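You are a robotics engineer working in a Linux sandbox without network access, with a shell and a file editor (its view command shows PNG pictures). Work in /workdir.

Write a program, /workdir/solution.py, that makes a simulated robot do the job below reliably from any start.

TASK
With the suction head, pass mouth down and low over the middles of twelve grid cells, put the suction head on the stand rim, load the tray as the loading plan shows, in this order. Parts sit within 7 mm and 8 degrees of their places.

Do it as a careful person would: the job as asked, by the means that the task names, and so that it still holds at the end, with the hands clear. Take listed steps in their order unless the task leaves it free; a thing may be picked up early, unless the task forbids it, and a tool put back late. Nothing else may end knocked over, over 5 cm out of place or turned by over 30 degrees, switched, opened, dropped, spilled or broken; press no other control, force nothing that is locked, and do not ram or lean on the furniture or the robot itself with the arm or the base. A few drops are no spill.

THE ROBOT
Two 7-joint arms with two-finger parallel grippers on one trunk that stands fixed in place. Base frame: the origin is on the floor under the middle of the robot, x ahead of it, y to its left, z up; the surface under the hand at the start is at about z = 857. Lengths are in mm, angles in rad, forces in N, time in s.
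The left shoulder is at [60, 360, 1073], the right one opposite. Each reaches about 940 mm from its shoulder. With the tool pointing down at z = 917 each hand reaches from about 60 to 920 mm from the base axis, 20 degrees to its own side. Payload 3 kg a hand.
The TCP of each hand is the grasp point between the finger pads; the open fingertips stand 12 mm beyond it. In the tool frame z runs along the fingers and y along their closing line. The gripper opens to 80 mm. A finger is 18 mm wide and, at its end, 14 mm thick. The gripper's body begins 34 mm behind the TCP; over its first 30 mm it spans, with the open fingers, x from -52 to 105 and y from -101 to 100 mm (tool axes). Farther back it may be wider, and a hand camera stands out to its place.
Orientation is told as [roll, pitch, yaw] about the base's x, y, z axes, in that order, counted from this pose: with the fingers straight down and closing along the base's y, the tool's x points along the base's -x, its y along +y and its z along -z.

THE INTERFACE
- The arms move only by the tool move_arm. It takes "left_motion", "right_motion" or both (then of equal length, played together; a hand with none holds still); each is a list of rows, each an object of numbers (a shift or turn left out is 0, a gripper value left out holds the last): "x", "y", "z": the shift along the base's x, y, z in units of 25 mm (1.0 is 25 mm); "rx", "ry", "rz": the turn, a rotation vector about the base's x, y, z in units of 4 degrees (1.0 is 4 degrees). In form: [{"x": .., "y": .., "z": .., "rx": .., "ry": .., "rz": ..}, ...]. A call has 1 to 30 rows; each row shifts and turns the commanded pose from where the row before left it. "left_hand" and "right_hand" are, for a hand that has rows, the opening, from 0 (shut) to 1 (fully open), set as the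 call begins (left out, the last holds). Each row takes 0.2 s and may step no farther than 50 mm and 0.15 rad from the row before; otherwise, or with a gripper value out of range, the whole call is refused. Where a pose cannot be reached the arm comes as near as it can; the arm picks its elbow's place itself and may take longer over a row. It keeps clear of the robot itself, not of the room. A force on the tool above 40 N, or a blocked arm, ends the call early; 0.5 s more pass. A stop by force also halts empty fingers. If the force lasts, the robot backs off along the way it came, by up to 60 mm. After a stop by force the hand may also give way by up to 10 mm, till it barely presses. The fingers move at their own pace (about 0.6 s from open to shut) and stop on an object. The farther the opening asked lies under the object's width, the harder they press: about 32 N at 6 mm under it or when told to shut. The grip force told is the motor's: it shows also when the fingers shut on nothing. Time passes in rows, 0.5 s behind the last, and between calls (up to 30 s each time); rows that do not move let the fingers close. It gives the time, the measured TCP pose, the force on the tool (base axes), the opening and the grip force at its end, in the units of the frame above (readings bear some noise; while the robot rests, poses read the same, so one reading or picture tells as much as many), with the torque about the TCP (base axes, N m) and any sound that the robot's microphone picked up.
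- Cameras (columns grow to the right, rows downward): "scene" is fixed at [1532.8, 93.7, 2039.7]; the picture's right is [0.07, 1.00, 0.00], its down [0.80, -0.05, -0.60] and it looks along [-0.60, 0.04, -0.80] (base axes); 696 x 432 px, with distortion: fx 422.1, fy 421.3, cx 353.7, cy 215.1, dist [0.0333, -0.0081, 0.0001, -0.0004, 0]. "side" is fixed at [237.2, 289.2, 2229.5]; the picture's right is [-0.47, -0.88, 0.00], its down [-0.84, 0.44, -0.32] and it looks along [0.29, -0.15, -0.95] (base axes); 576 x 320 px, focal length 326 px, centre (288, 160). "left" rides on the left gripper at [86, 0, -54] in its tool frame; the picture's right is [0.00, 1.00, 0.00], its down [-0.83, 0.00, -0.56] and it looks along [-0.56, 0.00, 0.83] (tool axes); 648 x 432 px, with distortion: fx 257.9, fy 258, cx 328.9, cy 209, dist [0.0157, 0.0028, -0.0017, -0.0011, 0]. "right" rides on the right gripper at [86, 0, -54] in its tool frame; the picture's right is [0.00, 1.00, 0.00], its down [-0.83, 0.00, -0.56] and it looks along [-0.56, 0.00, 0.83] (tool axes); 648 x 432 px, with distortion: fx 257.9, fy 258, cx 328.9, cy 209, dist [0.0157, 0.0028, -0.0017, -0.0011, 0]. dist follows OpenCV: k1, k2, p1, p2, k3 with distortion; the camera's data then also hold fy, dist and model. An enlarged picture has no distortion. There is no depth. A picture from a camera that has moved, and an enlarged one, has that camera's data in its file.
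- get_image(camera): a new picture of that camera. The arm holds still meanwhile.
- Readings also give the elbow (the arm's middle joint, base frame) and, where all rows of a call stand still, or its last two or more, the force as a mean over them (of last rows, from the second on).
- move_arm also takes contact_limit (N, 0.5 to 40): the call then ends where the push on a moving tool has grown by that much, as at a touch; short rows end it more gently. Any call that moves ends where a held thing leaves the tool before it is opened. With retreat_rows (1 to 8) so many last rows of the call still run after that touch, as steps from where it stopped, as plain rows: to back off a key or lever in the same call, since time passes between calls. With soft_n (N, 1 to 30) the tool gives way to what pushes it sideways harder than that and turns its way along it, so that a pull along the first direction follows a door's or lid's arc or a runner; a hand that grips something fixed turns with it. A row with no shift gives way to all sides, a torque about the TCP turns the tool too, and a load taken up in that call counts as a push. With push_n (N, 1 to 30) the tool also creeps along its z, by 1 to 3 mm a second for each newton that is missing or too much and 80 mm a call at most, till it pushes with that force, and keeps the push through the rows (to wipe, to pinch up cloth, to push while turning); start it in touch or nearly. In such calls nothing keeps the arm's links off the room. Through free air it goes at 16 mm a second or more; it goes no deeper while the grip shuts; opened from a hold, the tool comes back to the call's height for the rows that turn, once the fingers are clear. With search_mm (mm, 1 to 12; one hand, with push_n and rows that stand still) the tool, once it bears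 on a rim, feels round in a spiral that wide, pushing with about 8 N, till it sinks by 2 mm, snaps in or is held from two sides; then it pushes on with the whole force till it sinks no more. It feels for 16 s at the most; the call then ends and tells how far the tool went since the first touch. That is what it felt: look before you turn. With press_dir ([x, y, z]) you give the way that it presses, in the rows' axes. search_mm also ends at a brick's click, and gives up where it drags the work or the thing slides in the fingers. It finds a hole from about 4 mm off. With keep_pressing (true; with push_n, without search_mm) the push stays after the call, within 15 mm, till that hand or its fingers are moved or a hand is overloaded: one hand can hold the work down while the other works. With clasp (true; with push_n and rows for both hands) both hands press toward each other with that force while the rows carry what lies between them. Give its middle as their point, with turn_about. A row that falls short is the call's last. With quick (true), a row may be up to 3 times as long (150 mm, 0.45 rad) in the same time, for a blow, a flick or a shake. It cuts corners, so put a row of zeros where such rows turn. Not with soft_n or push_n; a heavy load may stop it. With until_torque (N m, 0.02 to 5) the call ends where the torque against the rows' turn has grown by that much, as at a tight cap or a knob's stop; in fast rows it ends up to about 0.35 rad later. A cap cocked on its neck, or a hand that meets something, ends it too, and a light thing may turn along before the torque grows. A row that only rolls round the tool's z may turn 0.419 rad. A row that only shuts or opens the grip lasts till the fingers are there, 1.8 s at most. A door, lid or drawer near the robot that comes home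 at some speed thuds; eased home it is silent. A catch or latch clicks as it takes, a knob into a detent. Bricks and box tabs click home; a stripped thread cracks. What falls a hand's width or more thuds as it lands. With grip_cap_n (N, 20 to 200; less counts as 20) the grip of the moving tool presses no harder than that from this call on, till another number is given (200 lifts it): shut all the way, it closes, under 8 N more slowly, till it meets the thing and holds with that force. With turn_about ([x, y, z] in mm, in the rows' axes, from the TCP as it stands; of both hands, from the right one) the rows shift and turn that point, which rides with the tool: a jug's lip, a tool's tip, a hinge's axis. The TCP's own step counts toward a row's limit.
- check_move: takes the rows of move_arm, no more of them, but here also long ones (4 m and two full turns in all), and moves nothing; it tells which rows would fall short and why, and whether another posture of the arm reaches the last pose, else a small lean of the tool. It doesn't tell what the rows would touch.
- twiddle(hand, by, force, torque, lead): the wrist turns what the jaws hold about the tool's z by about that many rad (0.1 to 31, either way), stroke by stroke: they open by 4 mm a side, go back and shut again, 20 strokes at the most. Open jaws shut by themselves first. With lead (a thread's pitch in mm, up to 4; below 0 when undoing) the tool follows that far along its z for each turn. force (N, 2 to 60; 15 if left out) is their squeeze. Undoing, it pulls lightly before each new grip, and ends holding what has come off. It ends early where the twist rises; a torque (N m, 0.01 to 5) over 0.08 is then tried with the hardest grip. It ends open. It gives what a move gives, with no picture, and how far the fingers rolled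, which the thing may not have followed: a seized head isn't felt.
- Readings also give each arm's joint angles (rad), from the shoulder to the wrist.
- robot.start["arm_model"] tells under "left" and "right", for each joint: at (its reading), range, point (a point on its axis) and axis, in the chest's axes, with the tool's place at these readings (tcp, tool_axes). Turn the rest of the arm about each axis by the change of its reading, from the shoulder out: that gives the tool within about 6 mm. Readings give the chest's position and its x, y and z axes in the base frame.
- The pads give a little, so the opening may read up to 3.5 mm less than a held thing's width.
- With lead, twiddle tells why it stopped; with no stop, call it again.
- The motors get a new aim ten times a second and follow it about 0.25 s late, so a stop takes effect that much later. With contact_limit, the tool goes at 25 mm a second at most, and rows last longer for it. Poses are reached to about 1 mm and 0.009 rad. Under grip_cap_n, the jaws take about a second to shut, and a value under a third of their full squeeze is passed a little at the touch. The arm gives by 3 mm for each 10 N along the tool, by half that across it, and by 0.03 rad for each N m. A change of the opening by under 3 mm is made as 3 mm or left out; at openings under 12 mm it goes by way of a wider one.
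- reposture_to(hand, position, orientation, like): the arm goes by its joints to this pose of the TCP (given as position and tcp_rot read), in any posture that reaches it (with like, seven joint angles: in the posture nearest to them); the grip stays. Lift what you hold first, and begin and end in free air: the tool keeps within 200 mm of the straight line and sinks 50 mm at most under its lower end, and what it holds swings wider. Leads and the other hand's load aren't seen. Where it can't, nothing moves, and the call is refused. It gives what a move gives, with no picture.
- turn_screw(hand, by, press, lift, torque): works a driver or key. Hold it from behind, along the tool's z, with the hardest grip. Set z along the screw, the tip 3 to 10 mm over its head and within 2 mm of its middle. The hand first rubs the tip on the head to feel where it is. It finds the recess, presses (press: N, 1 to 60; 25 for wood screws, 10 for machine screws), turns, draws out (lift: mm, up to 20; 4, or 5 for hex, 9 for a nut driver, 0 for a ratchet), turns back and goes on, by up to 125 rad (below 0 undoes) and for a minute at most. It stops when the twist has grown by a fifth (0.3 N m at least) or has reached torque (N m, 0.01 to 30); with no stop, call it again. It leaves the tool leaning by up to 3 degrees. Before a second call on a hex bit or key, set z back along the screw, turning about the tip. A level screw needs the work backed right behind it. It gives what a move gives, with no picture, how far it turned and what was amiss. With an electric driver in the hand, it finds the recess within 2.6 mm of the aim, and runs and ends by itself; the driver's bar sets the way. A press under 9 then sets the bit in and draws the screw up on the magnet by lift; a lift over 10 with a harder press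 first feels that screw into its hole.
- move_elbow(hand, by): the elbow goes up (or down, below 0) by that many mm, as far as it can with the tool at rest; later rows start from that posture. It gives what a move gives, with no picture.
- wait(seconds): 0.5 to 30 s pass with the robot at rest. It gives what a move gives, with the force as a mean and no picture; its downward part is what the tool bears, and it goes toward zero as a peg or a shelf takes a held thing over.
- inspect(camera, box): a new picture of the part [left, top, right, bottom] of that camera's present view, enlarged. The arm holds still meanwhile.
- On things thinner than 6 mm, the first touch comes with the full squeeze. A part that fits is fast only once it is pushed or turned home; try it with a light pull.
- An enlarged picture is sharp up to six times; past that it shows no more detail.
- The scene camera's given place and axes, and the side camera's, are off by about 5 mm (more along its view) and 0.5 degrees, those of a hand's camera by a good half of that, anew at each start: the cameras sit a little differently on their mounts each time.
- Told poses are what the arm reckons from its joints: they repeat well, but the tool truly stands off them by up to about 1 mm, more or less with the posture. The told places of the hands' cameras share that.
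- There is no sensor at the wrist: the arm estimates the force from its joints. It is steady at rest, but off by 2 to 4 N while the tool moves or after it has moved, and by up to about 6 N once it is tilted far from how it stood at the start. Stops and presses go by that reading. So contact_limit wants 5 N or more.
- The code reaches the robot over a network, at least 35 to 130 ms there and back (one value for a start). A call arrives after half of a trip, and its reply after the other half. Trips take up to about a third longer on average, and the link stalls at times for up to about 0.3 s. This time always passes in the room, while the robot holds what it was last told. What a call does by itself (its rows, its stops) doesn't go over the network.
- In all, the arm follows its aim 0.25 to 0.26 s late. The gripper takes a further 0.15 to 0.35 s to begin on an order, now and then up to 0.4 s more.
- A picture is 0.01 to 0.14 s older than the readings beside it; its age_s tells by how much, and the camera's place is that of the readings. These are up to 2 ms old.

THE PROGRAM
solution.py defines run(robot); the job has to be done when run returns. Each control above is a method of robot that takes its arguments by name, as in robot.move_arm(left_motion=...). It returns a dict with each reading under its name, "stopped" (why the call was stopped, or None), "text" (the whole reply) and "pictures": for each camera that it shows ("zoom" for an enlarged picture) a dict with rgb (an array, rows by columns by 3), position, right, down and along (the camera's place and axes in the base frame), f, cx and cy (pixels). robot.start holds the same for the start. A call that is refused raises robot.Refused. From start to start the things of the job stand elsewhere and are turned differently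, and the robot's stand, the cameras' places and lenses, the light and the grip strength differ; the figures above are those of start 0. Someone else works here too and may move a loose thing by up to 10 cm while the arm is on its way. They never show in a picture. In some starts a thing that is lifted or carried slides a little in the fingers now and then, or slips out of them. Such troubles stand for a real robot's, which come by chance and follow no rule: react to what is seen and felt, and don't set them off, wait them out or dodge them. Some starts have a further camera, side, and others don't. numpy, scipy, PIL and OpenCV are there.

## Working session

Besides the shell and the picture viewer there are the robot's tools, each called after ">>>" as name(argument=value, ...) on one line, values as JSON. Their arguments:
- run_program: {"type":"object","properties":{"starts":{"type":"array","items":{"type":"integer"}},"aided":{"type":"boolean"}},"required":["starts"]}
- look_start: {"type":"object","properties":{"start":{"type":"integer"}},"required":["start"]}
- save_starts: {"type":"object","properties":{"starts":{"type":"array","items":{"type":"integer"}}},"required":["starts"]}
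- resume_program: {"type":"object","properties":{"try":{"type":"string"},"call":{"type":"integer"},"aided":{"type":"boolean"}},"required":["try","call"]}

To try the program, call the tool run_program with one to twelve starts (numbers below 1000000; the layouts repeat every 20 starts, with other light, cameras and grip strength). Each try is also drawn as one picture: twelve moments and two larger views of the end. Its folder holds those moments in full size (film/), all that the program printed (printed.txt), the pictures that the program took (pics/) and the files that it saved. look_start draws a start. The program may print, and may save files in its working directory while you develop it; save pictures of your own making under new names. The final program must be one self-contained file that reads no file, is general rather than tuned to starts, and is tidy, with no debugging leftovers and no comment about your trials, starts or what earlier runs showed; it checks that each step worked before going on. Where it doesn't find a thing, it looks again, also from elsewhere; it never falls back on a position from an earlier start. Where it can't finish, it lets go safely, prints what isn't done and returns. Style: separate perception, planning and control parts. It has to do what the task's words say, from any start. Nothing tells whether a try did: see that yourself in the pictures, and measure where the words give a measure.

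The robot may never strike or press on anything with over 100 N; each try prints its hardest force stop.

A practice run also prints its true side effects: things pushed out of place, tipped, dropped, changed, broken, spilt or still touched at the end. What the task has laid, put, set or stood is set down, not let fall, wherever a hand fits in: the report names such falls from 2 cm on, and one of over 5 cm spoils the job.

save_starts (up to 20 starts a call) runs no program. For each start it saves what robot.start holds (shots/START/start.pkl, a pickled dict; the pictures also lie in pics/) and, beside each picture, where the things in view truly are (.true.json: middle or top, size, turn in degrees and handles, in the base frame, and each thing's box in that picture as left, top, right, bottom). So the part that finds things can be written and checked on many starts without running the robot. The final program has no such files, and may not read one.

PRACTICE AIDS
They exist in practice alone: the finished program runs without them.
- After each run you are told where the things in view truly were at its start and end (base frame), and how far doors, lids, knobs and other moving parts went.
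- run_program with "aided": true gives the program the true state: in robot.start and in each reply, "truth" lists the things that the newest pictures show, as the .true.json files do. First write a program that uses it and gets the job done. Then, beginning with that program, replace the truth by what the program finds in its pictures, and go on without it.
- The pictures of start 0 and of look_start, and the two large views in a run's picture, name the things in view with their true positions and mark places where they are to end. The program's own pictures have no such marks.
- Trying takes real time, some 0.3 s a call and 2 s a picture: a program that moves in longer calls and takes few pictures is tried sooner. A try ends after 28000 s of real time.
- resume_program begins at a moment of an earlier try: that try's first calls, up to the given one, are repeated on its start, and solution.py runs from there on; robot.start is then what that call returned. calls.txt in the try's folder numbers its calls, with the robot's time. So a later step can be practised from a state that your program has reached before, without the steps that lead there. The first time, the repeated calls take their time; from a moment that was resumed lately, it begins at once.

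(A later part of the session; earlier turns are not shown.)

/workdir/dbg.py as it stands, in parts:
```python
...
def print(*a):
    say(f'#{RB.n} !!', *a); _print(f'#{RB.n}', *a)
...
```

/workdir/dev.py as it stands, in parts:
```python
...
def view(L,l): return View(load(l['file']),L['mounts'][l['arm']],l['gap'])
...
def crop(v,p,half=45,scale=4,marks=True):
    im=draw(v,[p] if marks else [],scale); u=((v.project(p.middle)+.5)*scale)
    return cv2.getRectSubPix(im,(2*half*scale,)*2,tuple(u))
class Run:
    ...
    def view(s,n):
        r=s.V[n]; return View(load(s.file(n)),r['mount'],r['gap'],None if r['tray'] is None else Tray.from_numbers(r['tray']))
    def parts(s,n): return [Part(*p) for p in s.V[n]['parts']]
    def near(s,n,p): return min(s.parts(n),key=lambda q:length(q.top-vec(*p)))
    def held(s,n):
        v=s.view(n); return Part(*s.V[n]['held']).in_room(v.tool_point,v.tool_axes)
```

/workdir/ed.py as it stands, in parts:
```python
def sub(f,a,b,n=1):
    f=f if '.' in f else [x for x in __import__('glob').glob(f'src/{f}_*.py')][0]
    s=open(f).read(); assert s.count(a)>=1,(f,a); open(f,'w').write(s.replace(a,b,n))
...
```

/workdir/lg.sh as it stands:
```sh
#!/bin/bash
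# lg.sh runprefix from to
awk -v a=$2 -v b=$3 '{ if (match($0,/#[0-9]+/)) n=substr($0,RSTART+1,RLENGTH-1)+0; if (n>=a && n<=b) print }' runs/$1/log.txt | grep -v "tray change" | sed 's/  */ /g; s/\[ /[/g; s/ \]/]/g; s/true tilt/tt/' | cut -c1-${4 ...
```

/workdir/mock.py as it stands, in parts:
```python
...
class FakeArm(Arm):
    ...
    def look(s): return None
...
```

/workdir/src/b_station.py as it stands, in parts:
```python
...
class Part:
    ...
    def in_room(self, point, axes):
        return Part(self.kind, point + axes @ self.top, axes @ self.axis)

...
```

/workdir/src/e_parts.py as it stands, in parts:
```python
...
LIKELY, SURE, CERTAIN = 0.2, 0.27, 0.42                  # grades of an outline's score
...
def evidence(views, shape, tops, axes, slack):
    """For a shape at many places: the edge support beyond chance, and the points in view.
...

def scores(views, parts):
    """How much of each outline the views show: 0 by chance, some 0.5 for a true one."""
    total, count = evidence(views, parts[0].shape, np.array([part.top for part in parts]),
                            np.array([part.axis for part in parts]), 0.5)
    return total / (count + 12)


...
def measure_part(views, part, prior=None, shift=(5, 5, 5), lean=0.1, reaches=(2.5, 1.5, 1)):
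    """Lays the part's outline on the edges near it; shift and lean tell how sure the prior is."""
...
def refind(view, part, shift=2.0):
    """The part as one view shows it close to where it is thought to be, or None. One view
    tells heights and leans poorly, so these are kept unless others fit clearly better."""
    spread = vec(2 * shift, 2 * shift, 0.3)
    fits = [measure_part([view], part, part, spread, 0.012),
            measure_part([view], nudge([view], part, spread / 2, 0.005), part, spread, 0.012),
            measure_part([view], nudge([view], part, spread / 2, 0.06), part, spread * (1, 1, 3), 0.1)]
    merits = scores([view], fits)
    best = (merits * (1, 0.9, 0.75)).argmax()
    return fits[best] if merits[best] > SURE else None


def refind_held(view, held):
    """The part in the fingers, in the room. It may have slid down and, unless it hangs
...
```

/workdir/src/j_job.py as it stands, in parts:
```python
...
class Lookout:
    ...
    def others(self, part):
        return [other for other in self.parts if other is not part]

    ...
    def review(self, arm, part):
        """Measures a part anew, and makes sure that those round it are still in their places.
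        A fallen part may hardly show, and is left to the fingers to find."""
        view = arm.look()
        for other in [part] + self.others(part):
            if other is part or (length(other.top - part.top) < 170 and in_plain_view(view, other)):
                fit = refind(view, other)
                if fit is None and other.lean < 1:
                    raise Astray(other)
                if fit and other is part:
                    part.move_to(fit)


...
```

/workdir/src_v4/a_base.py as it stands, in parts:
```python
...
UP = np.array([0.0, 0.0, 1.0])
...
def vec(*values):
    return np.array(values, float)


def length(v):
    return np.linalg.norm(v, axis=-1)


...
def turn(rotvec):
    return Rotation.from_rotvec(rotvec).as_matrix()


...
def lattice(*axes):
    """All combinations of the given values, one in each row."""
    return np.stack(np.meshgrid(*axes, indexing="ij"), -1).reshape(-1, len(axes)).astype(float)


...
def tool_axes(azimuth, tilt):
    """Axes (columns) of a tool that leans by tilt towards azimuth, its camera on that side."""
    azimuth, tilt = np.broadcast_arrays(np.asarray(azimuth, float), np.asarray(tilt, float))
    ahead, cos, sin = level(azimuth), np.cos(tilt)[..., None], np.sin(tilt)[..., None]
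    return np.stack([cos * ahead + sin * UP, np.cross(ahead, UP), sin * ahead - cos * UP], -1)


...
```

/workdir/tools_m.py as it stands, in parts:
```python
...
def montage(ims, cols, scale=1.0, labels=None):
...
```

```bash
cd /workdir; ./lg.sh 028_start3 91 150 200; echo;  ./lg.sh 028_start3 173 215 200; echo; ./lg.sh 028_start7 469 504 200; echo; ./lg.sh 028_start7 571 650 200
```

```text
 #91 anyhow 0.31 0.31 0.31 0.31 0.05 0.06
#91 CHANGED True -> bush top[736.9 -167.6 868.6] lean 64 at[-72.3 -190.8 16.3] axis[2. -8.8 4.4] err[1.1 -0.2 -1.1] tt 65 cpu 139
#91 t262 PICK right bush top[736.9 -167.6 868.6] lean 64 tilt 0.35 swing 1.5 hold 1.46 cost 14.7
 #94 review bush top[736.7 -167.8 868.6] lean 64 err[0.9 -0.3 -1.1] tt 65
 #95 STOP stopped in row 5 (right hand): the force on the tool changed by as much as was asked; the commanded pose now lies on the row's lin
 #96 review bush top[737.1 -167.9 868.7] lean 64 err[1.1 -0.4 -0.9] tt 65
 #100 hold 1.48 side 0.5 top[5.7 -0. 4.1] s0.42 gap 25.1 foot[-83.3 -167.3 31.6] lean 65 q3 -0.4 err[1.9 -1.4 -0.6] tt 66
 #100 SET at [418.3 -16.4 869.6] tilt 1.48
 #103 hold 1.49 side 0.5 top[5.5 0.1 4.1] s0.42 gap 25.1 foot[-384. -64.5 53.7] lean 1 q3 -0.9 err[2.4 -0.6 -0.7] tt 1
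 #105 STOP stopped in row 4 (right hand): the force on the tool changed by as much as was asked; the commanded pose now lies on the row's lin
 #109 released off[0.6 -0.1 -0.] lean 0 err[2. -1.4 -0.5] tt 0
#109 t317 PICK right bush top[418.9 -16.5 927.5] lean 0 tilt 0.50 swing 0.9 hold 0.50 cost 0.7
 #111 untwist right from [1. 0.4 -0.5 1.5 0. 1.1 -2.2]
 to [0.6 0.3 -0.1 1.6 -0.1 1.1 -2.1] off 0
 #115 review bush top[418.6 -16. 927.5] lean 0 err[1.8 -1.1 -0.5] tt 0
 #117 review bush top[418.4 -16.3 927.4] lean 0 err[1.3 -1.3 -0.6] tt 0
 #120 hold 0.50 side 0.1 top[1.1 -0. -1.1] s0.41 gap 25.3 foot[-384.5 -65. 54.3] lean 0 q3 0.1 err[1.9 -0.5 -0.1] tt 0
 #120 INSERT (3, 3) seat[30.1 -95.4 -45.]
 #122 hold 0.51 side -0.0 top[1. 0. -1.1] s0.38 gap 25.3 foot[-8.2 -127.1 11.] lean 0 q3 0.4 err[0.9 -0.6 -0.4] tt 1
 #125 hold 0.50 side 0.0 top[1. 0. -1.1] s0.51 gap 25.3 foot[30.5 -94.6 -39.9] lean 0 q3 0.4 err[0.9 -0.4 -0.8] tt 0
 #129 released off[-0. 0.4 0.1] lean 0 err[0.9 -0.4 -0.8] tt 0
#129 t359 PICK right bush top[438.7 -558.7 926.7] lean 0 tilt 0.55 swing 1.6 hold 0.55 cost 1.3
 #133 review bush top[438.6 -558.6 926.7] lean 0 err[0.5 -0.8 -1.3] tt 0
 #135 refind failed bush top[438.6 -558.6 926.7] lean 0 s-0.06
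#136 !! the bush is not where it was
#145 find bush [-490. -240. -732. -482.] lean 0.00: bush top[534.1 -535.3 926.1] lean 0 s0.50
#145 t390 PICK left alumi top[755. 387.9 929.5] lean 0 tilt 0.50 swing 0.0 hold 0.50 cost 0.1
 #149 review alumi top[754.6 387.9 929.6] lean 0 err[0.5 0.9 -0.4] tt 0

 #173 anyhow 0.53 0.53 0.53 0.53 0.14 0.53
#173 CHANGED True -> alumi top[722.2 270. 873.] lean 61 at[-81.1 195.5 19.3] axis[0. 8.7 4.8] err[0.1 1.7 -0.6] tt 60 cpu 189
#173 t465 PICK left alumi top[722.2 270. 873.] lean 61 tilt -0.30 swing 1.7 hold 0.77 cost 2.2
 #176 review alumi top[722. 268.3 872.9] lean 60 err[0. 0.4 -1.2] tt 60
 #178 review alumi top[722.1 266.7 873.3] lean 59 err[0.2 -1. -1.2] tt 60
 #182 hold 1.21 side 0.0 top[5.2 0.1 -3.8] s0.34 gap 34.4 foot[-80.6 157.1 57.9] lean 87 q3 -0.4 err[0.2 -4.8 12.1] tt 60
 #182 SET at [418.2 -16.7 869.1] tilt 1.21
 #185 hold 1.21 side 0.1 top[5.7 -0.3 -3.3] s0.36 gap 34.4 foot[-384.4 -66. 54.4] lean 1 q3 -0.9 err[-7.7 -6.7 -6.3] tt 27
 #187 STOP stopped in row 4 (left hand): the force on the tool changed by as much as was asked; the commanded pose now lies on the row's line
 #191 refind failed alumi top[418.2 -16.7 929.1] lean 0 s-0.05
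 #196 remeasure alumi top[419.6 -19.7 929.8] lean 14 s0.06 err[-15.5 -25.8 0.8] tt 0
 #196 EXAMINE alumi top[419.6 -19.7 929.8] lean 14 s0.06 err[-15.5 -25.8 0.8] tt 0
#196 !! the aluminium blank is not where it was
#204 find alumi [-510. -260. -190. 60.] lean 0.00: alumi top[443. 8. 928.8] lean 0 s0.50
#204 t535 PICK right alumi top[443. 8. 928.8] lean 0 tilt 0.50 swing -0.0 hold 0.50 cost 0.1
 #207 review alumi top[443. 8. 928.9] lean 0 err[0.9 -1.1 -1.1] tt 0
 #209 review alumi top[443.1 8. 929.] lean 1 err[0.9 -1.2 -1.] tt 0
 #212 hold 0.51 side 0.0 top[1.2 -0. -1.6] s0.18 gap 34.3 foot[-360.8 -40.5 53.9] lean 1 q3 -0.2 err[1.8 -1.1 -0.9] tt 0
 #212 INSERT (1, 3) seat[-98.7 -95.2 -45.]
 #214 hold 0.51 side -0.3 top[1. -0.3 -1.9] s0.34 gap 34.3 foot[-143.1 -117.4 10.5] lean 1 q3 -0.1 err[0.8 0. -1.4] tt 1

 #469 anyhow 0.48 0.48 0.48 0.48 0.48 0.20
#469 CHANGED True -> bush top[648.4 -164.1 889.2] lean 0 at[-153.7 -163.2 19.9] axis[-0. 0. 10.] err[1.5 0.9 -0.8] tt 0 cpu 275
#469 t1114 PICK right bush top[648.4 -164.1 889.2] lean 0 tilt 0.50 swing 0.7 hold 0.50 cost 0.6
 #472 refind failed alumi top[703.2 -31.8 854.6] lean 0 s0.10
#473 !! the aluminium blank is not where it was
 #476 untwist left from [0.2 0.6 0.7 1.3 -0.5 1.3 -2.2]
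 to [0.7 0.5 -0. 1.3 -0.1 1.2 -2.4] off 1
#485 changes 0.78 [-97. -32.]; 0.29 [-209. -102.]; 0.28 [-195. 6.] cpu 279
 #493 anyhow 0.56 0.56 0.56 0.56 0.56 0.56
#493 CHANGED True -> alumi top[705. -31.3 854.7] lean 0 at[-97. -30.5 -15.5] axis[-0. 0. 10.] err[1. 0.7 -0.3] tt 0 cpu 289
#493 t1190 PICK right alumi top[705. -31.3 854.7] lean 0 tilt 0.15 swing 0.0 hold 0.15 cost 3.8
 #496 review alumi top[705.3 -30.8 854.7] lean 0 err[1.4 1.3 -0.3] tt 0
 #498 review alumi top[705.6 -30.9 854.8] lean 1 err[1.3 0.9 -0.2] tt 0
 #501 hold 0.17 side 0.0 top[0.7 0. 0.3] s0.55 gap 34.5 foot[-97.8 -31.4 11.4] lean 1 q3 -0.2 err[1.9 1.4 0.2] tt 0
 #501 INSERT (2, 3) seat[-31. -95.6 -45.]
#504 TEST DROP at [-109.2 -40.9 71.3]
#504 !! the aluminium blank slipped out

 #571 anyhow 0.32 0.32 0.14 0.08 0.11 0.12
#571 CHANGED True -> bush top[660.2 -213. 859.8] lean 78 at[-142.4 -183.7 13.9] axis[-0.5 -9.8 2.] err[1.5 1.4 -0.] tt 79 cpu 337
#571 t1366 PICK left bush top[660.2 -213. 859.8] lean 78 tilt -0.40 swing 2.4 hold -1.77 cost 17.6
 #576 review bush top[658.1 -214.1 859.5] lean 79 err[-0.7 0.3 -0.1] tt 79
 #578 review bush top[657.9 -214.1 859.2] lean 79 err[-0.8 0.4 -0.3] tt 79
 #582 hold -1.78 side 0.0 top[-3.6 0. 8.2] s-0.05 gap 26.8 foot[-148.2 -155.7 26.3] lean 79 q3 -0.0 err[-4.9 -2. -0.] tt 80
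 #582 SET at [419. -0.7 870.1] tilt -0.40
#582 !! no clear way for the bush
 #582 SET at [419. -0.7 870.1] tilt -0.40
 #583 STOP stopped in row 2 (left hand): the force on the tool changed by as much as was asked; the commanded pose now lies on the row's line
#585 t1422 PICK right bush top[658.5 -213.4 859.4] lean 79 tilt 0.40 swing 1.7 hold 1.79 cost 14.5
 #589 refind failed bush top[658.5 -213.4 859.4] lean 79 s-0.03
 #589 review bush top[658.5 -213.4 859.4] lean 79 err[-4.6 -2. 0.1] tt 80
 #590 STOP stopped in row 5 (right hand): the force on the tool changed by as much as was asked; the commanded pose now lies on the row's lin
 #591 refind failed bush top[658.5 -213.4 859.4] lean 79 s-0.07
 #591 review bush top[658.5 -213.4 859.4] lean 79 err[-4.6 -2. 0.1] tt 80
 #592 STOP stopped in row 4 (right hand): the force on the tool changed by as much as was asked; the commanded pose now lies on the row's lin
 #595 hold 1.78 side 0.0 top[3.1 -0. 9.2] s-0.02 gap 26.7 foot[-150.9 -155.5 34.] lean 79 q3 0.3 err[-2.6 -2.7 1.4] tt 75
 #595 SET at [419. -0.7 870.1] tilt 0.40
 #597 hold 1.78 side 0.0 top[3.1 -0. 9.2] s-0.03 gap 26.7 foot[-385.4 0.2 71.6] lean 80 q3 0.5 err[-4.7 1.5 1.9] tt 76
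 #603 refind failed bush top[380.5 -42.8 894.5] lean 80 s-0.00
 #608 remeasure bush top[382.5 -38.6 887.9] lean 89 s0.40 err[1.6 1. -0.6] tt 90
 #608 EXAMINE bush top[382.5 -38.6 887.9] lean 89 s0.40 err[1.6 1. -0.6] tt 90
 #608 released off[-36.4 -37.9 -40.2] lean 89 err[1.6 1. -0.6] tt 90
#608 t1470 PICK left bush top[382.5 -38.6 887.9] lean 89 tilt 0.85 swing 1.5 hold -0.70 cost 5.4
 #612 review bush top[378.5 -36.9 887.9] lean 89 err[-2.3 2.6 -0.6] tt 90
 #614 review bush top[380.5 -39.3 887.6] lean 89 err[-0.5 0.3 -1.] tt 90
 #618 hold -0.69 side 0.2 top[-3.7 0.1 -3.8] s0.43 gap 25.5 foot[-373. -2.8 70.9] lean 89 q3 0.3 err[-0.5 0.1 -0.2] tt 90
 #618 SET at [419. -0.7 870.1] tilt -0.69
 #620 hold -0.69 side 0.4 top[-3.9 0.2 -3.5] s0.45 gap 25.5 foot[-382.4 0.4 53.5] lean 0 q3 0.1 err[-0.5 0.3 -1.2] tt 1
 #622 STOP stopped in row 4 (left hand): the force on the tool changed by as much as was asked; the commanded pose now lies on the row's line
 #626 released off[0.6 -1.7 -0.4] lean 1 err[0.3 -0.2 -0.3] tt 0
#626 t1511 PICK right bush top[419.6 -2.4 927.7] lean 1 tilt 0.50 swing -0.0 hold 0.50 cost 0.7
 #631 review bush top[419.6 -1.6 927.7] lean 1 err[0.2 0.2 -0.3] tt 0
 #633 review bush top[420.8 -0.8 927.7] lean 0 err[1.7 1.1 -0.3] tt 0
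 #637 hold 0.50 side -0.2 top[0.5 0.1 -0.7] s0.43 gap 25.5 foot[-381.8 -1. 54.] lean 0 q3 -0.3 err[1. 1.4 -1.] tt 0
 #637 INSERT (3, 2) seat[30. -30. -45.]
 #639 hold 0.50 side -0.1 top[0.5 0. -0.8] s0.47 gap 25.5 foot[-17.4 -49.2 26.3] lean 0 q3 -0.1 err[0.7 0.7 -0.6] tt 0
 #642 hold 0.50 side -0.0 top[0.6 0. -0.9] s0.54 gap 25.5 foot[31.2 -28.9 -40.7] lean 0 q3 -0.1 err[1.7 1.5 0.2] tt 0
 #646 released off[0.6 0.9 0.1] lean 0 err[1.1 1.3 -0.] tt 0
ENOUGH
end t1554 calls 646 cpu 358
```

```bash
cd /workdir; cat > t72.py <<'E'
from dev import *
R=Run('028_start7'); v=R.view(472); p=R.near(472,(703.2,-31.8,854.6))
ims=[crop(v,p,60,4)]
R=Run('028_start3'); print([n for n in R.V if 175<n<186])
v=R.view(182); g=R.held(182); f=refind_held(v,Part(*R.V[182]['held']))
print(scores([v],[g]),scores([v],[f]), scores([v],[measure_part([v], g, g, (1.5, 1.5, 0.3), 0.012)]))
ims+=[crop(v,g,120,2),crop(v,f,120,2)]
cv2.imwrite('v/a.png',montage(ims,3))
E
python t72.py
```

```text
[176, 178, 182, 185]
[0.2] [0.3] [0.2]
```

View /workdir/v/a.png

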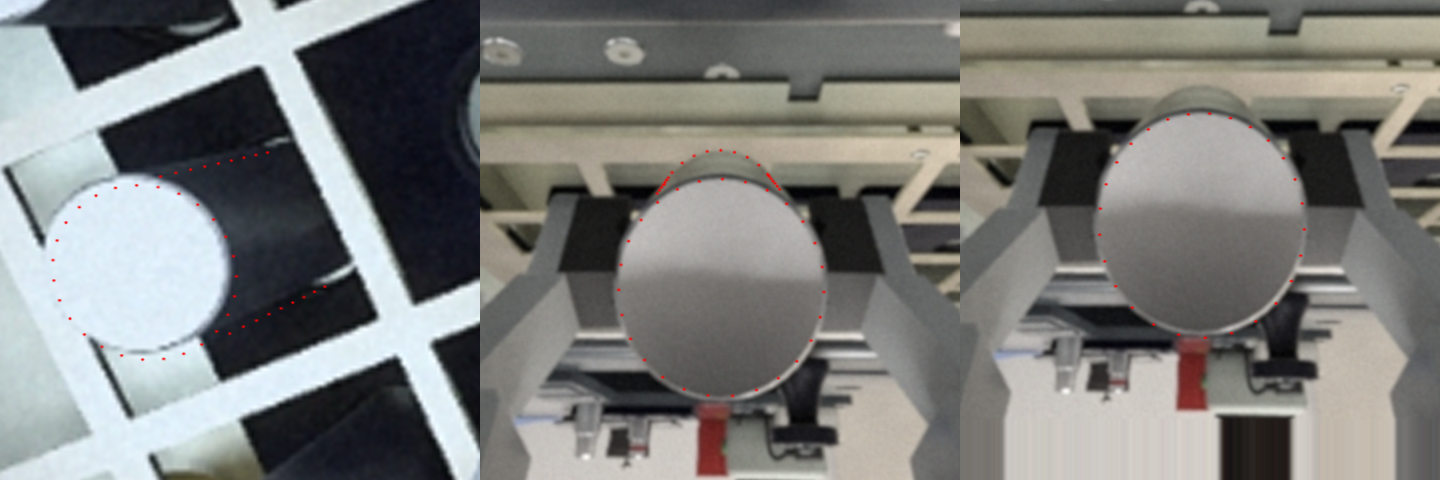

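```bash
cd /workdir; cat > t73.py <<'E'
from dev import *
import os
ds=[d for d in sorted(glob.glob('runs/0[12]*')) if os.path.exists(d+'/views.pkl')]
np.set_printoptions(precision=2)
for d in ds:
    try: R=Run(d)
    except Exception: continue
    for n,r in R.V.items():
        if not n or not r.get('held') or not r.get('truth'): continue
        try: v=R.view(n)
        except Exception: continue
        held=Part(*r['held']); guess=held.in_room(v.tool_point,v.tool_axes)
        if guess.lean<0.3: continue
        T=r['truth']; T=[t for t in (T['things'] if isinstance(T,dict) else T) if 'centre' in t and 'tilt' in t]
        if not T: continue
        t=min(T,key=lambda t:length(guess.middle-t['centre']))
        if length(guess.middle-t['centre'])>40: continue
        swings=np.arange(-1.2,1.21,0.06)
        moved=[held.in_room(v.tool_point-slide*UP,v.tool_axes@turn(vec(0,swing,0))) for slide,swing in lattice(np.arange(-2,13,2),swings)]
        starts=[guess]+[moved[k] for k in np.argsort(-scores([v],moved))[:4]]
        fits=[measure_part([v],s,s,(1.5,1.5,0.3),0.012) for s in starts]
        m=scores([v],fits); b=1+m[1:].argmax()
        tot,cnt=evidence([v],guess.shape,np.array([f.top for f in fits]),np.array([f.axis for f in fits]),0.5)
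        e0,e1=length(fits[0].middle-t['centre']),length(fits[b].middle-t['centre'])
        sw=m[b]>max(1.4*m[0],SURE+0.05)
        if sw or e0>5: print(d[5:],n,guess.kind[:4],f'tilt true {t["tilt"]} guess {np.degrees(guess.lean):.0f} fit {np.degrees(fits[b].lean):.0f} e0 {e0:.1f} e1 {e1:.1f} s {m[0]:.2f} {m[b]:.2f} tot {tot[0]:.1f} {tot[b]:.1f}','SWUNG' if sw else '',flush=True)
E
time python t73.py
```

```text
019_start3 431 alum tilt true 78 guess 77 fit 115 e0 5.9 e1 19.6 s 0.19 0.24 tot 4.8 9.8 
028_start3 182 alum tilt true 60 guess 59 fit 87 e0 1.0 e1 13.0 s 0.18 0.34 tot 7.9 7.5 SWUNG
028_start7 361 bras tilt true 102 guess 91 fit 78 e0 4.9 e1 1.1 s 0.23 0.67 tot 5.0 38.5 SWUNG
028_start7 582 bush tilt true 80 guess 79 fit 45 e0 5.6 e1 19.6 s -0.04 0.05 tot -2.0 3.2 
real	1m23.721s
user	1m20.064s
sys	0m2.764s
```

```bash
cd /workdir; python - <<'E'
from ed import *
sub('e','''def scores(views, parts):
    """How much of each outline the views show: 0 by chance, some 0.5 for a true one."""
    total, count = evidence(views, parts[0].shape, np.array([part.top for part in parts]),
                            np.array([part.axis for part in parts]), 0.5)
    return total / (count + 12)
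''','''def evidence_for(views, parts):
    tops, axes = np.array([part.top for part in parts]), np.array([part.axis for part in parts])
    return evidence(views, parts[0].shape, tops, axes, 0.5)


def scores(views, parts):
    """How much of each outline the views show: 0 by chance, some 0.5 for a true one."""
    total, count = evidence_for(views, parts)
    return total / (count + 12)
''')
sub('e','''    merits = scores([view], fits)
    best = 1 + merits[1:].argmax()
    return fits[best] if merits[best] > max(1.4 * merits[0], SURE + 0.05) else fits[0] if merits[0] > LIKELY else guess
''','''    merits, totals = scores([view], fits), evidence_for([view], fits)[0]
    best = 1 + merits[1:].argmax()
    if merits[best] > max(1.4 * merits[0], SURE + 0.05) and totals[best] > 1.2 * totals[0]:
        return fits[best]
    return fits[0] if merits[0] > LIKELY else guess
''')
sub('j','''        """Measures a part anew, and makes sure that those round it are still in their places.
        A fallen part may hardly show, and is left to the fingers to find."""
        view = arm.look()
        for other in [part] + self.others(part):
''','''        """Measures a part anew, and makes sure that the loose ones round it are still in their
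        places. A fallen part may hardly show, and is left to the fingers to find."""
        view = arm.look()
        for other in [part] + [other for other in self.others(part) if other.bottom > self.tray.centre[2] - 25]:
''')
E
./build.sh final; cat src/d_tray.py src/f_plan.py src/g_motion.py
```

```text
2034 solution.py
# =============================================================================
# Perception: the cameras' mounts and the tray
# =============================================================================

MOUNT_SPREAD = vec(6, 6, 6, 3, 3, 4)


def pad_lines(view):
    """Points and tangents on the finger pads' edges."""
    ends = np.concatenate([(PAD_EDGES + vec(0, view.gap / 2, 0)) * vec(1, side, 1) for side in (1, -1)])
    points = np.linspace(ends[:, 0], ends[:, 1], 10, axis=1).reshape(-1, 3)
    tangents = np.repeat(unit(ends[:, 1] - ends[:, 0]), 10, 0)
    return view.from_tool(points), tangents @ view.tool_axes.T


def rough_mount(view):
    """The camera's shift on its mount, from where it sees its own fingers."""
    points, tangents = pad_lines(view)
    across = np.arange(-8, 8.1, 0.7)
    shifts = lattice(across, across, np.arange(-12, 12.1, 1.5))
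    support = view.support(points - (shifts @ view.axes.T)[:, None], tangents, slack=1.0)[0]
    return np.r_[0, 0, 0, shifts[support.mean(1).argmax()]]


def floor_map(view, xs, ys, z, image):
    """The image laid out on a level plane, zero where the view does not show it."""
    pixels = view.project(lattice(xs, ys, (z,))).reshape(len(xs), len(ys), 2)
    return sample(image, pixels) * sample(view.clear, pixels)


def rough_trays(views, step=4.0):
    """Likely trays, the best first: bright bars over dark plates with bright holes."""
    xs, ys = np.arange(300, 1300, step), np.arange(-700, 700, step)
    near = lattice(np.arange(-60, 61) * step, np.arange(-60, 61) * step, (0,)).reshape(121, 121, 3)
    darkness = []
    for view in views:
        grey = blurred(view.rgb.mean(-1), 0.7)
        darkness.append(np.clip(1.6 - grey / (0.4 * np.median(grey)), 0, 1).astype(np.float32))
    found = []
    for z in np.arange(780.0, 901, 15):
        upper, lower = (sum(floor_map(view, xs, ys, height, dark - 0.3) for view, dark in zip(views, darkness))
                        for height in (z, z + NEST - 4))
        for yaw in np.radians(np.arange(-9, 10, 3)):
            tray = Tray(np.zeros(3), yaw, np.zeros((2, 2)))
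            local = tray.local(near)
            plates = inside(local, (-197, 197, -126, -2))
            bars = inside(local, (-205, 205, -135, 5)) & ~tray.open_above(near, -1)
            holes = length(near[:, :, None, :2] - tray.holes(NEST_CELLS)[:, :2]).min(-1) < 15
            around = inside(local, (-220, 220, -150, 120)) & ~inside(local, (-202, 202, -131, 3))
            score = sum(cv2.filter2D(plane, -1, kernel.astype(np.float32), borderType=cv2.BORDER_CONSTANT)
                        for plane, kernel in ((upper, 0.3 * plates - 1.3 * bars),
                                              (lower, 1.0 * plates - 2.5 * holes - 0.5 * around)))
            i, j = np.unravel_index(score.argmax(), score.shape)
            found.append((score[i, j], replace(tray, centre=vec(xs[i], ys[j], z))))
    return [tray for _, tray in sorted(found, key=lambda pair: -pair[0])]


def tray_lines(view, tray, filled=()):
    """The edges of the bars over the nests and of the nests' empty holes, for fit_edges."""
    normals = np.repeat(level(np.arange(4) * np.pi / 2), 5, 0)
    tangents = np.cross(UP, normals)
    square = normals * np.r_[CELL_HALF, 0] + tangents * np.tile(np.linspace(-20, 20, 5), 4)[:, None]
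    bars = (tray.middles(NEST_CELLS)[:, None] + square @ tray.axes.T).reshape(-1, 3)
    to_bar = np.tile(normals @ tray.axes.T, (len(NEST_CELLS), 1))
    sight = view.origin - bars
    bars_seen = (dot(sight, to_bar) > -0.15 * sight[:, 2]) & view.sees(bars)

    outward = np.tile(level(np.arange(24) * np.pi / 12), (len(NEST_CELLS), 1))
    holes = np.repeat(tray.holes(NEST_CELLS), 24, 0) + HOLE_RADIUS * outward
    near_side = dot(view.origin - holes, outward) > 0          # there the upper edge hides the lower
    holes = holes + np.outer(near_side, (NEST - 2 - FLOOR) * UP)
    sight = view.origin - holes
    at_grid = holes + sight * (tray.centre[2] - holes[:, 2:]) / sight[:, 2:]
    empty = np.repeat([cell not in filled for cell in NEST_CELLS], 24)
    holes_seen = empty & tray.open_above(at_grid, 2) & view.sees(holes) & (unit(sight)[:, 2] > 0.7)
    return [(view, bars, np.cross(to_bar, UP), bars_seen, 1),
            (view, holes, np.cross(UP, outward), holes_seen, 1)]


def measure_tray(views, tray, filled=(), spread=(3, 3, 1, 4, 1, 1, 1, 1), reaches=(3, 1.5, 1)):
    """The tray as these views show it, and the share of its edges that were found."""
    def model(numbers):
        return [line for view in views for line in tray_lines(view, Tray.from_numbers(numbers), filled)]

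    numbers, shares = fit_edges(model, tray.numbers, tray.numbers, spread, reaches)
    return Tray.from_numbers(numbers), np.mean(shares)


def find_tray(views):
    fits = [measure_tray(views, tray, spread=(20, 20, 20, 50, 1, 1, 1, 1), reaches=(8, 5, 3, 1.5))
            for tray in rough_trays(views)[:3]]
    tray, share = max(fits, key=lambda pair: pair[1])
    return tray if share > 0.45 else None


def calibrate(views, mount, tray):
    """Fits one camera's mount and the tray to views of the tray and of the fingers.
    Each view may be off a little on its own, as the arm's told pose is."""
    def model(numbers):
        lines = []
        for view, slip in zip(views, numbers[14:].reshape(-1, 3)):
            view.mount(numbers[:6])
            lines.append((view, *pad_lines(view), np.ones(80, bool), 0))
            lines += tray_lines(view, Tray.from_numbers(numbers[6:14] + np.r_[slip, np.zeros(5)]))
        return lines

    slips = np.zeros(3 * len(views))
    spread = np.r_[MOUNT_SPREAD, 10, 10, 10, 30, 2, 2, 2, 2, slips + 0.3]
    numbers, shares = fit_edges(model, np.r_[mount, tray.numbers, slips],
                                np.r_[np.zeros(6), tray.numbers, slips], spread, (3, 2, 1, 0.7))
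    pads, bars, holes = np.reshape(shares, (-1, 3)).mean(0)
    return (numbers[:6], Tray.from_numbers(numbers[6:14])) if min(pads, bars, holes) > 0.5 else None

# =============================================================================
# Perception: the loading plan
# =============================================================================

def nest_blocks(view):
    """Corners of dark blocks that may be the plan's nest columns: front left, front right,
    back right, back left, with the front edge lowest in the room."""
    grey = blurred(view.rgb.mean(-1), 0.8)
    upward = (UP @ view.axes)[:2]
    for darkness, line_width in lattice((0.55, 0.45, 0.65), (5, 7, 3)):
        dark = np.uint8(grey < darkness * np.median(grey))
        dark = cv2.morphologyEx(dark, cv2.MORPH_CLOSE, np.ones((int(line_width),) * 2))
        for contour in cv2.findContours(dark, cv2.RETR_LIST, cv2.CHAIN_APPROX_SIMPLE)[0]:
            corners = cv2.approxPolyDP(cv2.convexHull(contour), 0.025 * cv2.arcLength(contour, True), True)[:, 0]
            if len(corners) == 4 and 1500 < cv2.contourArea(corners) < 1.1 * cv2.contourArea(contour):
                corners = corners[np.argsort(corners @ upward)]
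                rightward = upward[::-1] * vec(-1, 1)
                front, back = (pair[np.argsort(pair @ rightward)] for pair in (corners[:2], corners[2:]))
                if 2 < length(back[0] - front[0]) / length(front[1] - front[0]) < 4.5:
                    yield np.float32([*front, *back[::-1]])


def read_symbol(colours, paper):
    """What a cell of the plan shows, from its colours on rings round its middle."""
    centre, band, rim = np.median(colours, 1) / paper
    if min(band[0] - band[2], centre[0] - centre[2]) > 0.35:
        return "brass blank"
    if band.mean() - centre.mean() > 0.25 and band.mean() > rim.mean():
        return "bush"
    if 0.55 < centre.mean() < 0.95 and centre[2] > centre[0] + 0.05 and abs(centre - band).max() < 0.12:
        return "aluminium blank"
    return None if abs(centre - band).max() < 0.15 else "unreadable"


def read_plan(view):
    """The plan as {cell: kind of part}, or None if the view does not show all of it."""
    angles = level(np.linspace(0, 2 * np.pi, 16, endpoint=False))[:, :2]
    rings = vec(0.04, 0.19, 0.32)[:, None, None] * angles
    middles = np.array(CELLS)[:, ::-1] + 0.5
    for corners in nest_blocks(view):
        warp = cv2.getPerspectiveTransform(np.float32([(2, 0), (4, 0), (4, 6), (2, 6)]), corners)

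        def pixels(points):
            return cv2.perspectiveTransform(points.reshape(-1, 1, 2), warp).reshape(points.shape)

        spots = pixels(middles[:, None, None] + rings)
        paper = np.median(sample(view.rgb, pixels(lattice(np.linspace(0, 2, 15), np.linspace(0, 6, 41)))), 0)
        if sample(view.clear, spots).min() < 0.5 or paper.mean() < 0.8 * np.median(view.rgb):
            continue
        symbols = [read_symbol(colours, paper) for colours in sample(view.rgb, spots)]
        if "unreadable" not in symbols and any(symbols):
            return {cell: kind for cell, kind in zip(CELLS, symbols) if kind}
    return None

# =============================================================================
# Planning: reach, clearance and paths
# =============================================================================

SWINGS = np.arange(-0.3, 4.65, 0.1)     # turns of the hand from straight out that the wrist allows
BLOCKED = 1e4
HOVER = 75.0                            # how far from a part the hand stops to look at it
TIPS = lattice((-9, 9), (0, 14), (12, -5))
HAND = np.r_[lattice((-22, 0, 22), np.linspace(-101, 101, 9), (-35,), (3,)),
             lattice((-30, 30), np.linspace(-101, 101, 7), (-52, -100), (4,)),
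             lattice((-52,), (-18, 18), (-47, -80), (3,)),                  # bracket
             lattice((68, 105), (-18, 18), (-38, -72), (3,)),               # camera
             [(0, 0, -130, 55), (0, 0, -207, 62)]]                          # x, y, z, radius


def finger_tips(gap):
    return np.concatenate([(TIPS + vec(0, gap / 2, 0)) * vec(1, side, 1) for side in (1, -1)])


class Limb:
    """The reach and bulk of one arm, with its elbow up."""
    UPPER, FORE, FORE_BEND, HUB, OFFSET = 326.6, 392.8, 0.212, 207.0, 88.0

    def __init__(self, side, shoulder):
        self.side, self.shoulder = side, shoulder

    def azimuth(self, points, swings):
        return bearing(points - self.shoulder) + self.side * swings

    def swing(self, pose):
        return self.side * (pose.azimuth - bearing(pose.point - self.shoulder))

    def easy_joints(self, pose):
        """Rough joint angles of the posture with the elbow up."""
        return vec(-self.side * bearing(pose.point - self.shoulder), 0.3, 0, 2, 0, 0.8, self.swing(pose) - np.pi)

    def posture(self, points, axes, gap):
        """The strain of the posture (0 at ease, 1 at a joint's limit) and balls round the arm."""
        along = axes[..., 2]
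        hub = points - self.HUB * along
        out = level(bearing(hub - self.shoulder))
        across = np.cross(UP, out)
        back = unit(np.cross(across, along))
        wrist = hub + self.OFFSET * back
        span = length(wrist - self.shoulder)
        corner = np.arccos(np.clip((span ** 2 + self.FORE ** 2 - self.UPPER ** 2) / (2 * span * self.FORE), -1, 1))
        drop = corner - np.arcsin((wrist[..., 2] - self.shoulder[2]) / span)
        bend = np.arctan2(-along[..., 2], dot(along, out)) - drop - self.FORE_BEND
        strain = np.max([(span - 660) / 57.5, (370 - span) / 100, (0.05 - bend) / 0.52, 0 * span], 0)
        to_elbow = np.sin(drop)[..., None] * UP - np.cos(drop)[..., None] * out
        housing = [hub + 110 * (np.cos(roll) * back + np.sin(roll) * np.cross(along, back))
                   for roll in (-1.1, -0.55, 0, 0.55, 1.1)]              # however the wrist is rolled
        forearm = housing + [wrist + 110 * to_elbow, wrist + 220 * to_elbow]
        tips = finger_tips(gap)
        hand = points[..., None, :] + np.r_[tips, HAND[:, :3]] @ np.swapaxes(axes, -1, -2)
        radii = np.r_[np.zeros(len(tips)), HAND[:, 3], [58] * len(housing), 70, 65]
        return strain, np.concatenate([hand, np.stack(forearm, -2)], -2), radii


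def ground(local, margin=0.0):
    """The height of the station under points of the tray's frame, at its highest nearby."""
    height = np.where(inside(local, GRID_AREA, -margin), 0, PLATE)
    for area, beyond in ((PLATE_AREA, RAIL), (WELL_AREA, RIM), (STAND_AREA, BENCH)):
        height = np.where(inside(local, area, margin), height, beyond)
    return height


def clearance(tray, parts, balls, radii):
    """The least distances of each set of balls from loose things and from furniture, and the
    height of each ball over the ground."""
    local = tray.local(balls)
    on_carrier = (radii > 0) & (inside(local, CARRIER_AREAS[0]) | inside(local, CARRIER_AREAS[1]))
    over_ground = local[..., 2] - radii - np.where(on_carrier, CARRIER, ground(local, radii / 2))
    from_furniture = from_parts = np.full(over_ground.shape[:-1], 99.0)
    for box, points in [(box, local) for box in FURNITURE] + [(BOARD_BOX, (local - BOARD_MIDDLE) @ BOARD_AXES)]:
        if (distance_from(box, points[..., 0, :]) < 600).any():
            from_furniture = np.minimum(from_furniture, (distance_from(box, points) - radii - 1).min(-1))
    low, high = balls.reshape(-1, 3).min(0, initial=1e4) - 110, balls.reshape(-1, 3).max(0, initial=-1e4) + 110
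    for part in parts:
        if (part.middle < low).any() or (part.middle > high).any():
            continue
        off = balls - part.middle
        height = off @ part.axis
        radial = np.sqrt(np.maximum(dot(off, off) - height ** 2, 0)) - part.shape.radius - 2
        distance = np.hypot(np.maximum(radial, 0), np.maximum(abs(height) - part.shape.height / 2, 0))
        from_parts = np.minimum(from_parts, (distance - radii - 0.5).min(-1))
    return from_parts, from_furniture, over_ground


def pose_costs(limb, tray, parts, points, azimuths, tilts, gap, berth=0.0):
    """What it costs to hold the hand at each of these poses; BLOCKED where it cannot be, or
    where the wrist has less than the berth under it."""
    axes = tool_axes(azimuths, tilts)
    points = np.broadcast_to(points, axes.shape[:-1])
    strain, balls, radii = limb.posture(points, axes, gap)
    swing = limb.side * (azimuths - bearing(points - limb.shoulder))
    cost = 2 * strain ** 2 + 0.4 * abs(swing) ** 0.8
    blocked = (strain > 1) | (swing < SWINGS[0] - 0.1) | (swing > SWINGS[-1] + 0.1)
    if tray is not None:
        from_parts, from_furniture, over_ground = clearance(tray, parts, balls, radii)
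        under_wrist = over_ground[..., radii > 50].min(-1)
        cost += sum(weight * np.exp(-abs(room) / scale) for room, weight, scale
                    in ((from_parts, 4, 4), (from_furniture, 6, 15), (under_wrist, 8, 12)))
        blocked |= np.min([from_parts, from_furniture, over_ground.min(-1), under_wrist - berth], 0) < 0
    return np.where(blocked, BLOCKED, cost)


def way_out(limb, tray, points, axes):
    """How the hand leaves these poses and comes to them: straight up, or, under furniture,
    back along its fingers."""
    upward, backward = (np.min([clearance(tray, [], *limb.posture(points + share * HOVER * way, axes, FULL_GAP)[1:])[1]
                                for share in (0.5, 1)], 0) for way in (UP, -axes[..., 2]))
    return np.where((upward >= np.minimum(backward, 15))[..., None], UP, -axes[..., 2])


def cheapest_path(costs, start, goal):
    """The cheapest chain of neighbouring entries of a table, as rows of indices."""
    index = np.arange(costs.size).reshape(costs.shape)
    pairs = [(index[:-1], index[1:], 1), (index[:, :-1], index[:, 1:], 1),
             (index[:-1, :-1], index[1:, 1:], 1.4), (index[:-1, 1:], index[1:, :-1], 1.4)]
    a, b = (np.concatenate([pair[k].ravel() for pair in pairs]) for k in (0, 1))
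    steps = np.concatenate([np.full(pair[0].size, pair[2]) for pair in pairs])
    graph = sparse.csr_matrix((steps * (costs.flat[a] + costs.flat[b]), (a, b)), (costs.size,) * 2)
    _, towards = dijkstra(graph, directed=False, indices=index[goal], return_predecessors=True)
    chain = [index[start]]
    while chain[-1] != index[goal]:
        chain.append(towards[chain[-1]])
    return np.c_[np.unravel_index(chain, costs.shape)]


def smoothed(values, sigma):
    """Rounds the corners of a sequence and keeps its ends."""
    pad = int(4 * sigma) + 1
    padded = np.pad(np.asarray(values, float), ((pad, pad), (0, 0)), "reflect", reflect_type="odd")
    return ndimage.gaussian_filter1d(padded, sigma, axis=0)[pad:-pad]


def interpolate(at, knots, values):
    return np.stack([np.interp(at, knots, column) for column in np.transpose(values)], -1)


def evenly(corners, step):
    """Rows at even steps along a chain of rows of (x, y, z, tilt)."""
    corners = np.array(corners)
    way = np.r_[0, np.cumsum(length(np.diff(corners, axis=0) * vec(1, 1, 1, 120)) + 1)]
    return interpolate(np.linspace(0, way[-1], int(way[-1] / step) + 2), way, corners)


def steer(limb, tray, parts, track, start, goal, gap):
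    """Turns the hand along a track of (x, y, z, tilt) so that it stays in reach and clear.
    Gives rows of (x, y, z, tilt, azimuth), or None."""
    azimuths = limb.azimuth(track[:, None, :3], SWINGS)
    costs = pose_costs(limb, tray, parts, track[:, None, :3], azimuths, track[:, 3:], gap)
    ends = [(row, int(abs(SWINGS - limb.swing(pose)).argmin())) for row, pose in ((0, start), (len(track) - 1, goal))]
    costs[ends[0]] = costs[ends[1]] = 0
    chain = cheapest_path(costs + 2, *ends)
    if costs[tuple(chain.T)].max() >= BLOCKED:
        return None
    path = np.c_[track[chain[:, 0]], azimuths[tuple(chain.T)]]
    path = np.r_[[np.r_[track[0], start.azimuth]], path[1:-1], [np.r_[track[-1], goal.azimuth]]]
    return smoothed(path, 0.8)


def plan_travel(limb, tray, parts, start, goal, gap):
    """A path for the empty hand: up, across and down; or None."""
    base = tray.centre[2] if tray else min(start.point[2], goal.point[2]) - 140
    for rise in (140, 200, 300, 400):
        z = max(base + rise, min(start.point[2], goal.point[2]))
        if length((start.point - goal.point)[:2]) < 110 and rise == 140:
            z = max(base + 115, min(start.point[2], goal.point[2]))
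        corners = [np.r_[pose.point[:2], max(pose.point[2], z) if lifted else pose.point[2], pose.tilt]
                   for pose, lifted in ((start, False), (start, True), (goal, True), (goal, False))]
        path = steer(limb, tray, parts, evenly(corners, 20), start, goal, gap)
        if path is not None:
            return path
    return None


def plan_views(limb, tray, parts, eye, tilts=(0.55, 0.4, 0.7, 0.2), swing=0.0):
    """Poses, the best first, that put the camera at the eye, about this far swung."""
    swings, tilt = lattice(SWINGS, tilts).T
    azimuths = limb.azimuth(eye, swings)
    points = eye - tool_axes(azimuths, tilt) @ CAMERA_POINT
    costs = pose_costs(limb, tray, parts, points, azimuths, tilt, FULL_GAP)
    costs += 3 * abs(tilt - tilts[0]) + abs(swings - swing)
    return [Pose(points[k], azimuths[k], tilt[k]) for k in np.argsort(costs) if costs[k] < BLOCKED]


def plan_stretch(limb, tray, goal):
    """A pose on the way to the goal, far from everything, where the arm may change its posture."""
    point = tray.world(vec(-150, np.clip(tray.local(goal.point)[1], -420, 320), 270))
    return Pose(point, limb.azimuth(point, np.clip(limb.swing(goal), 0.7, 4)), 0.2)
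```

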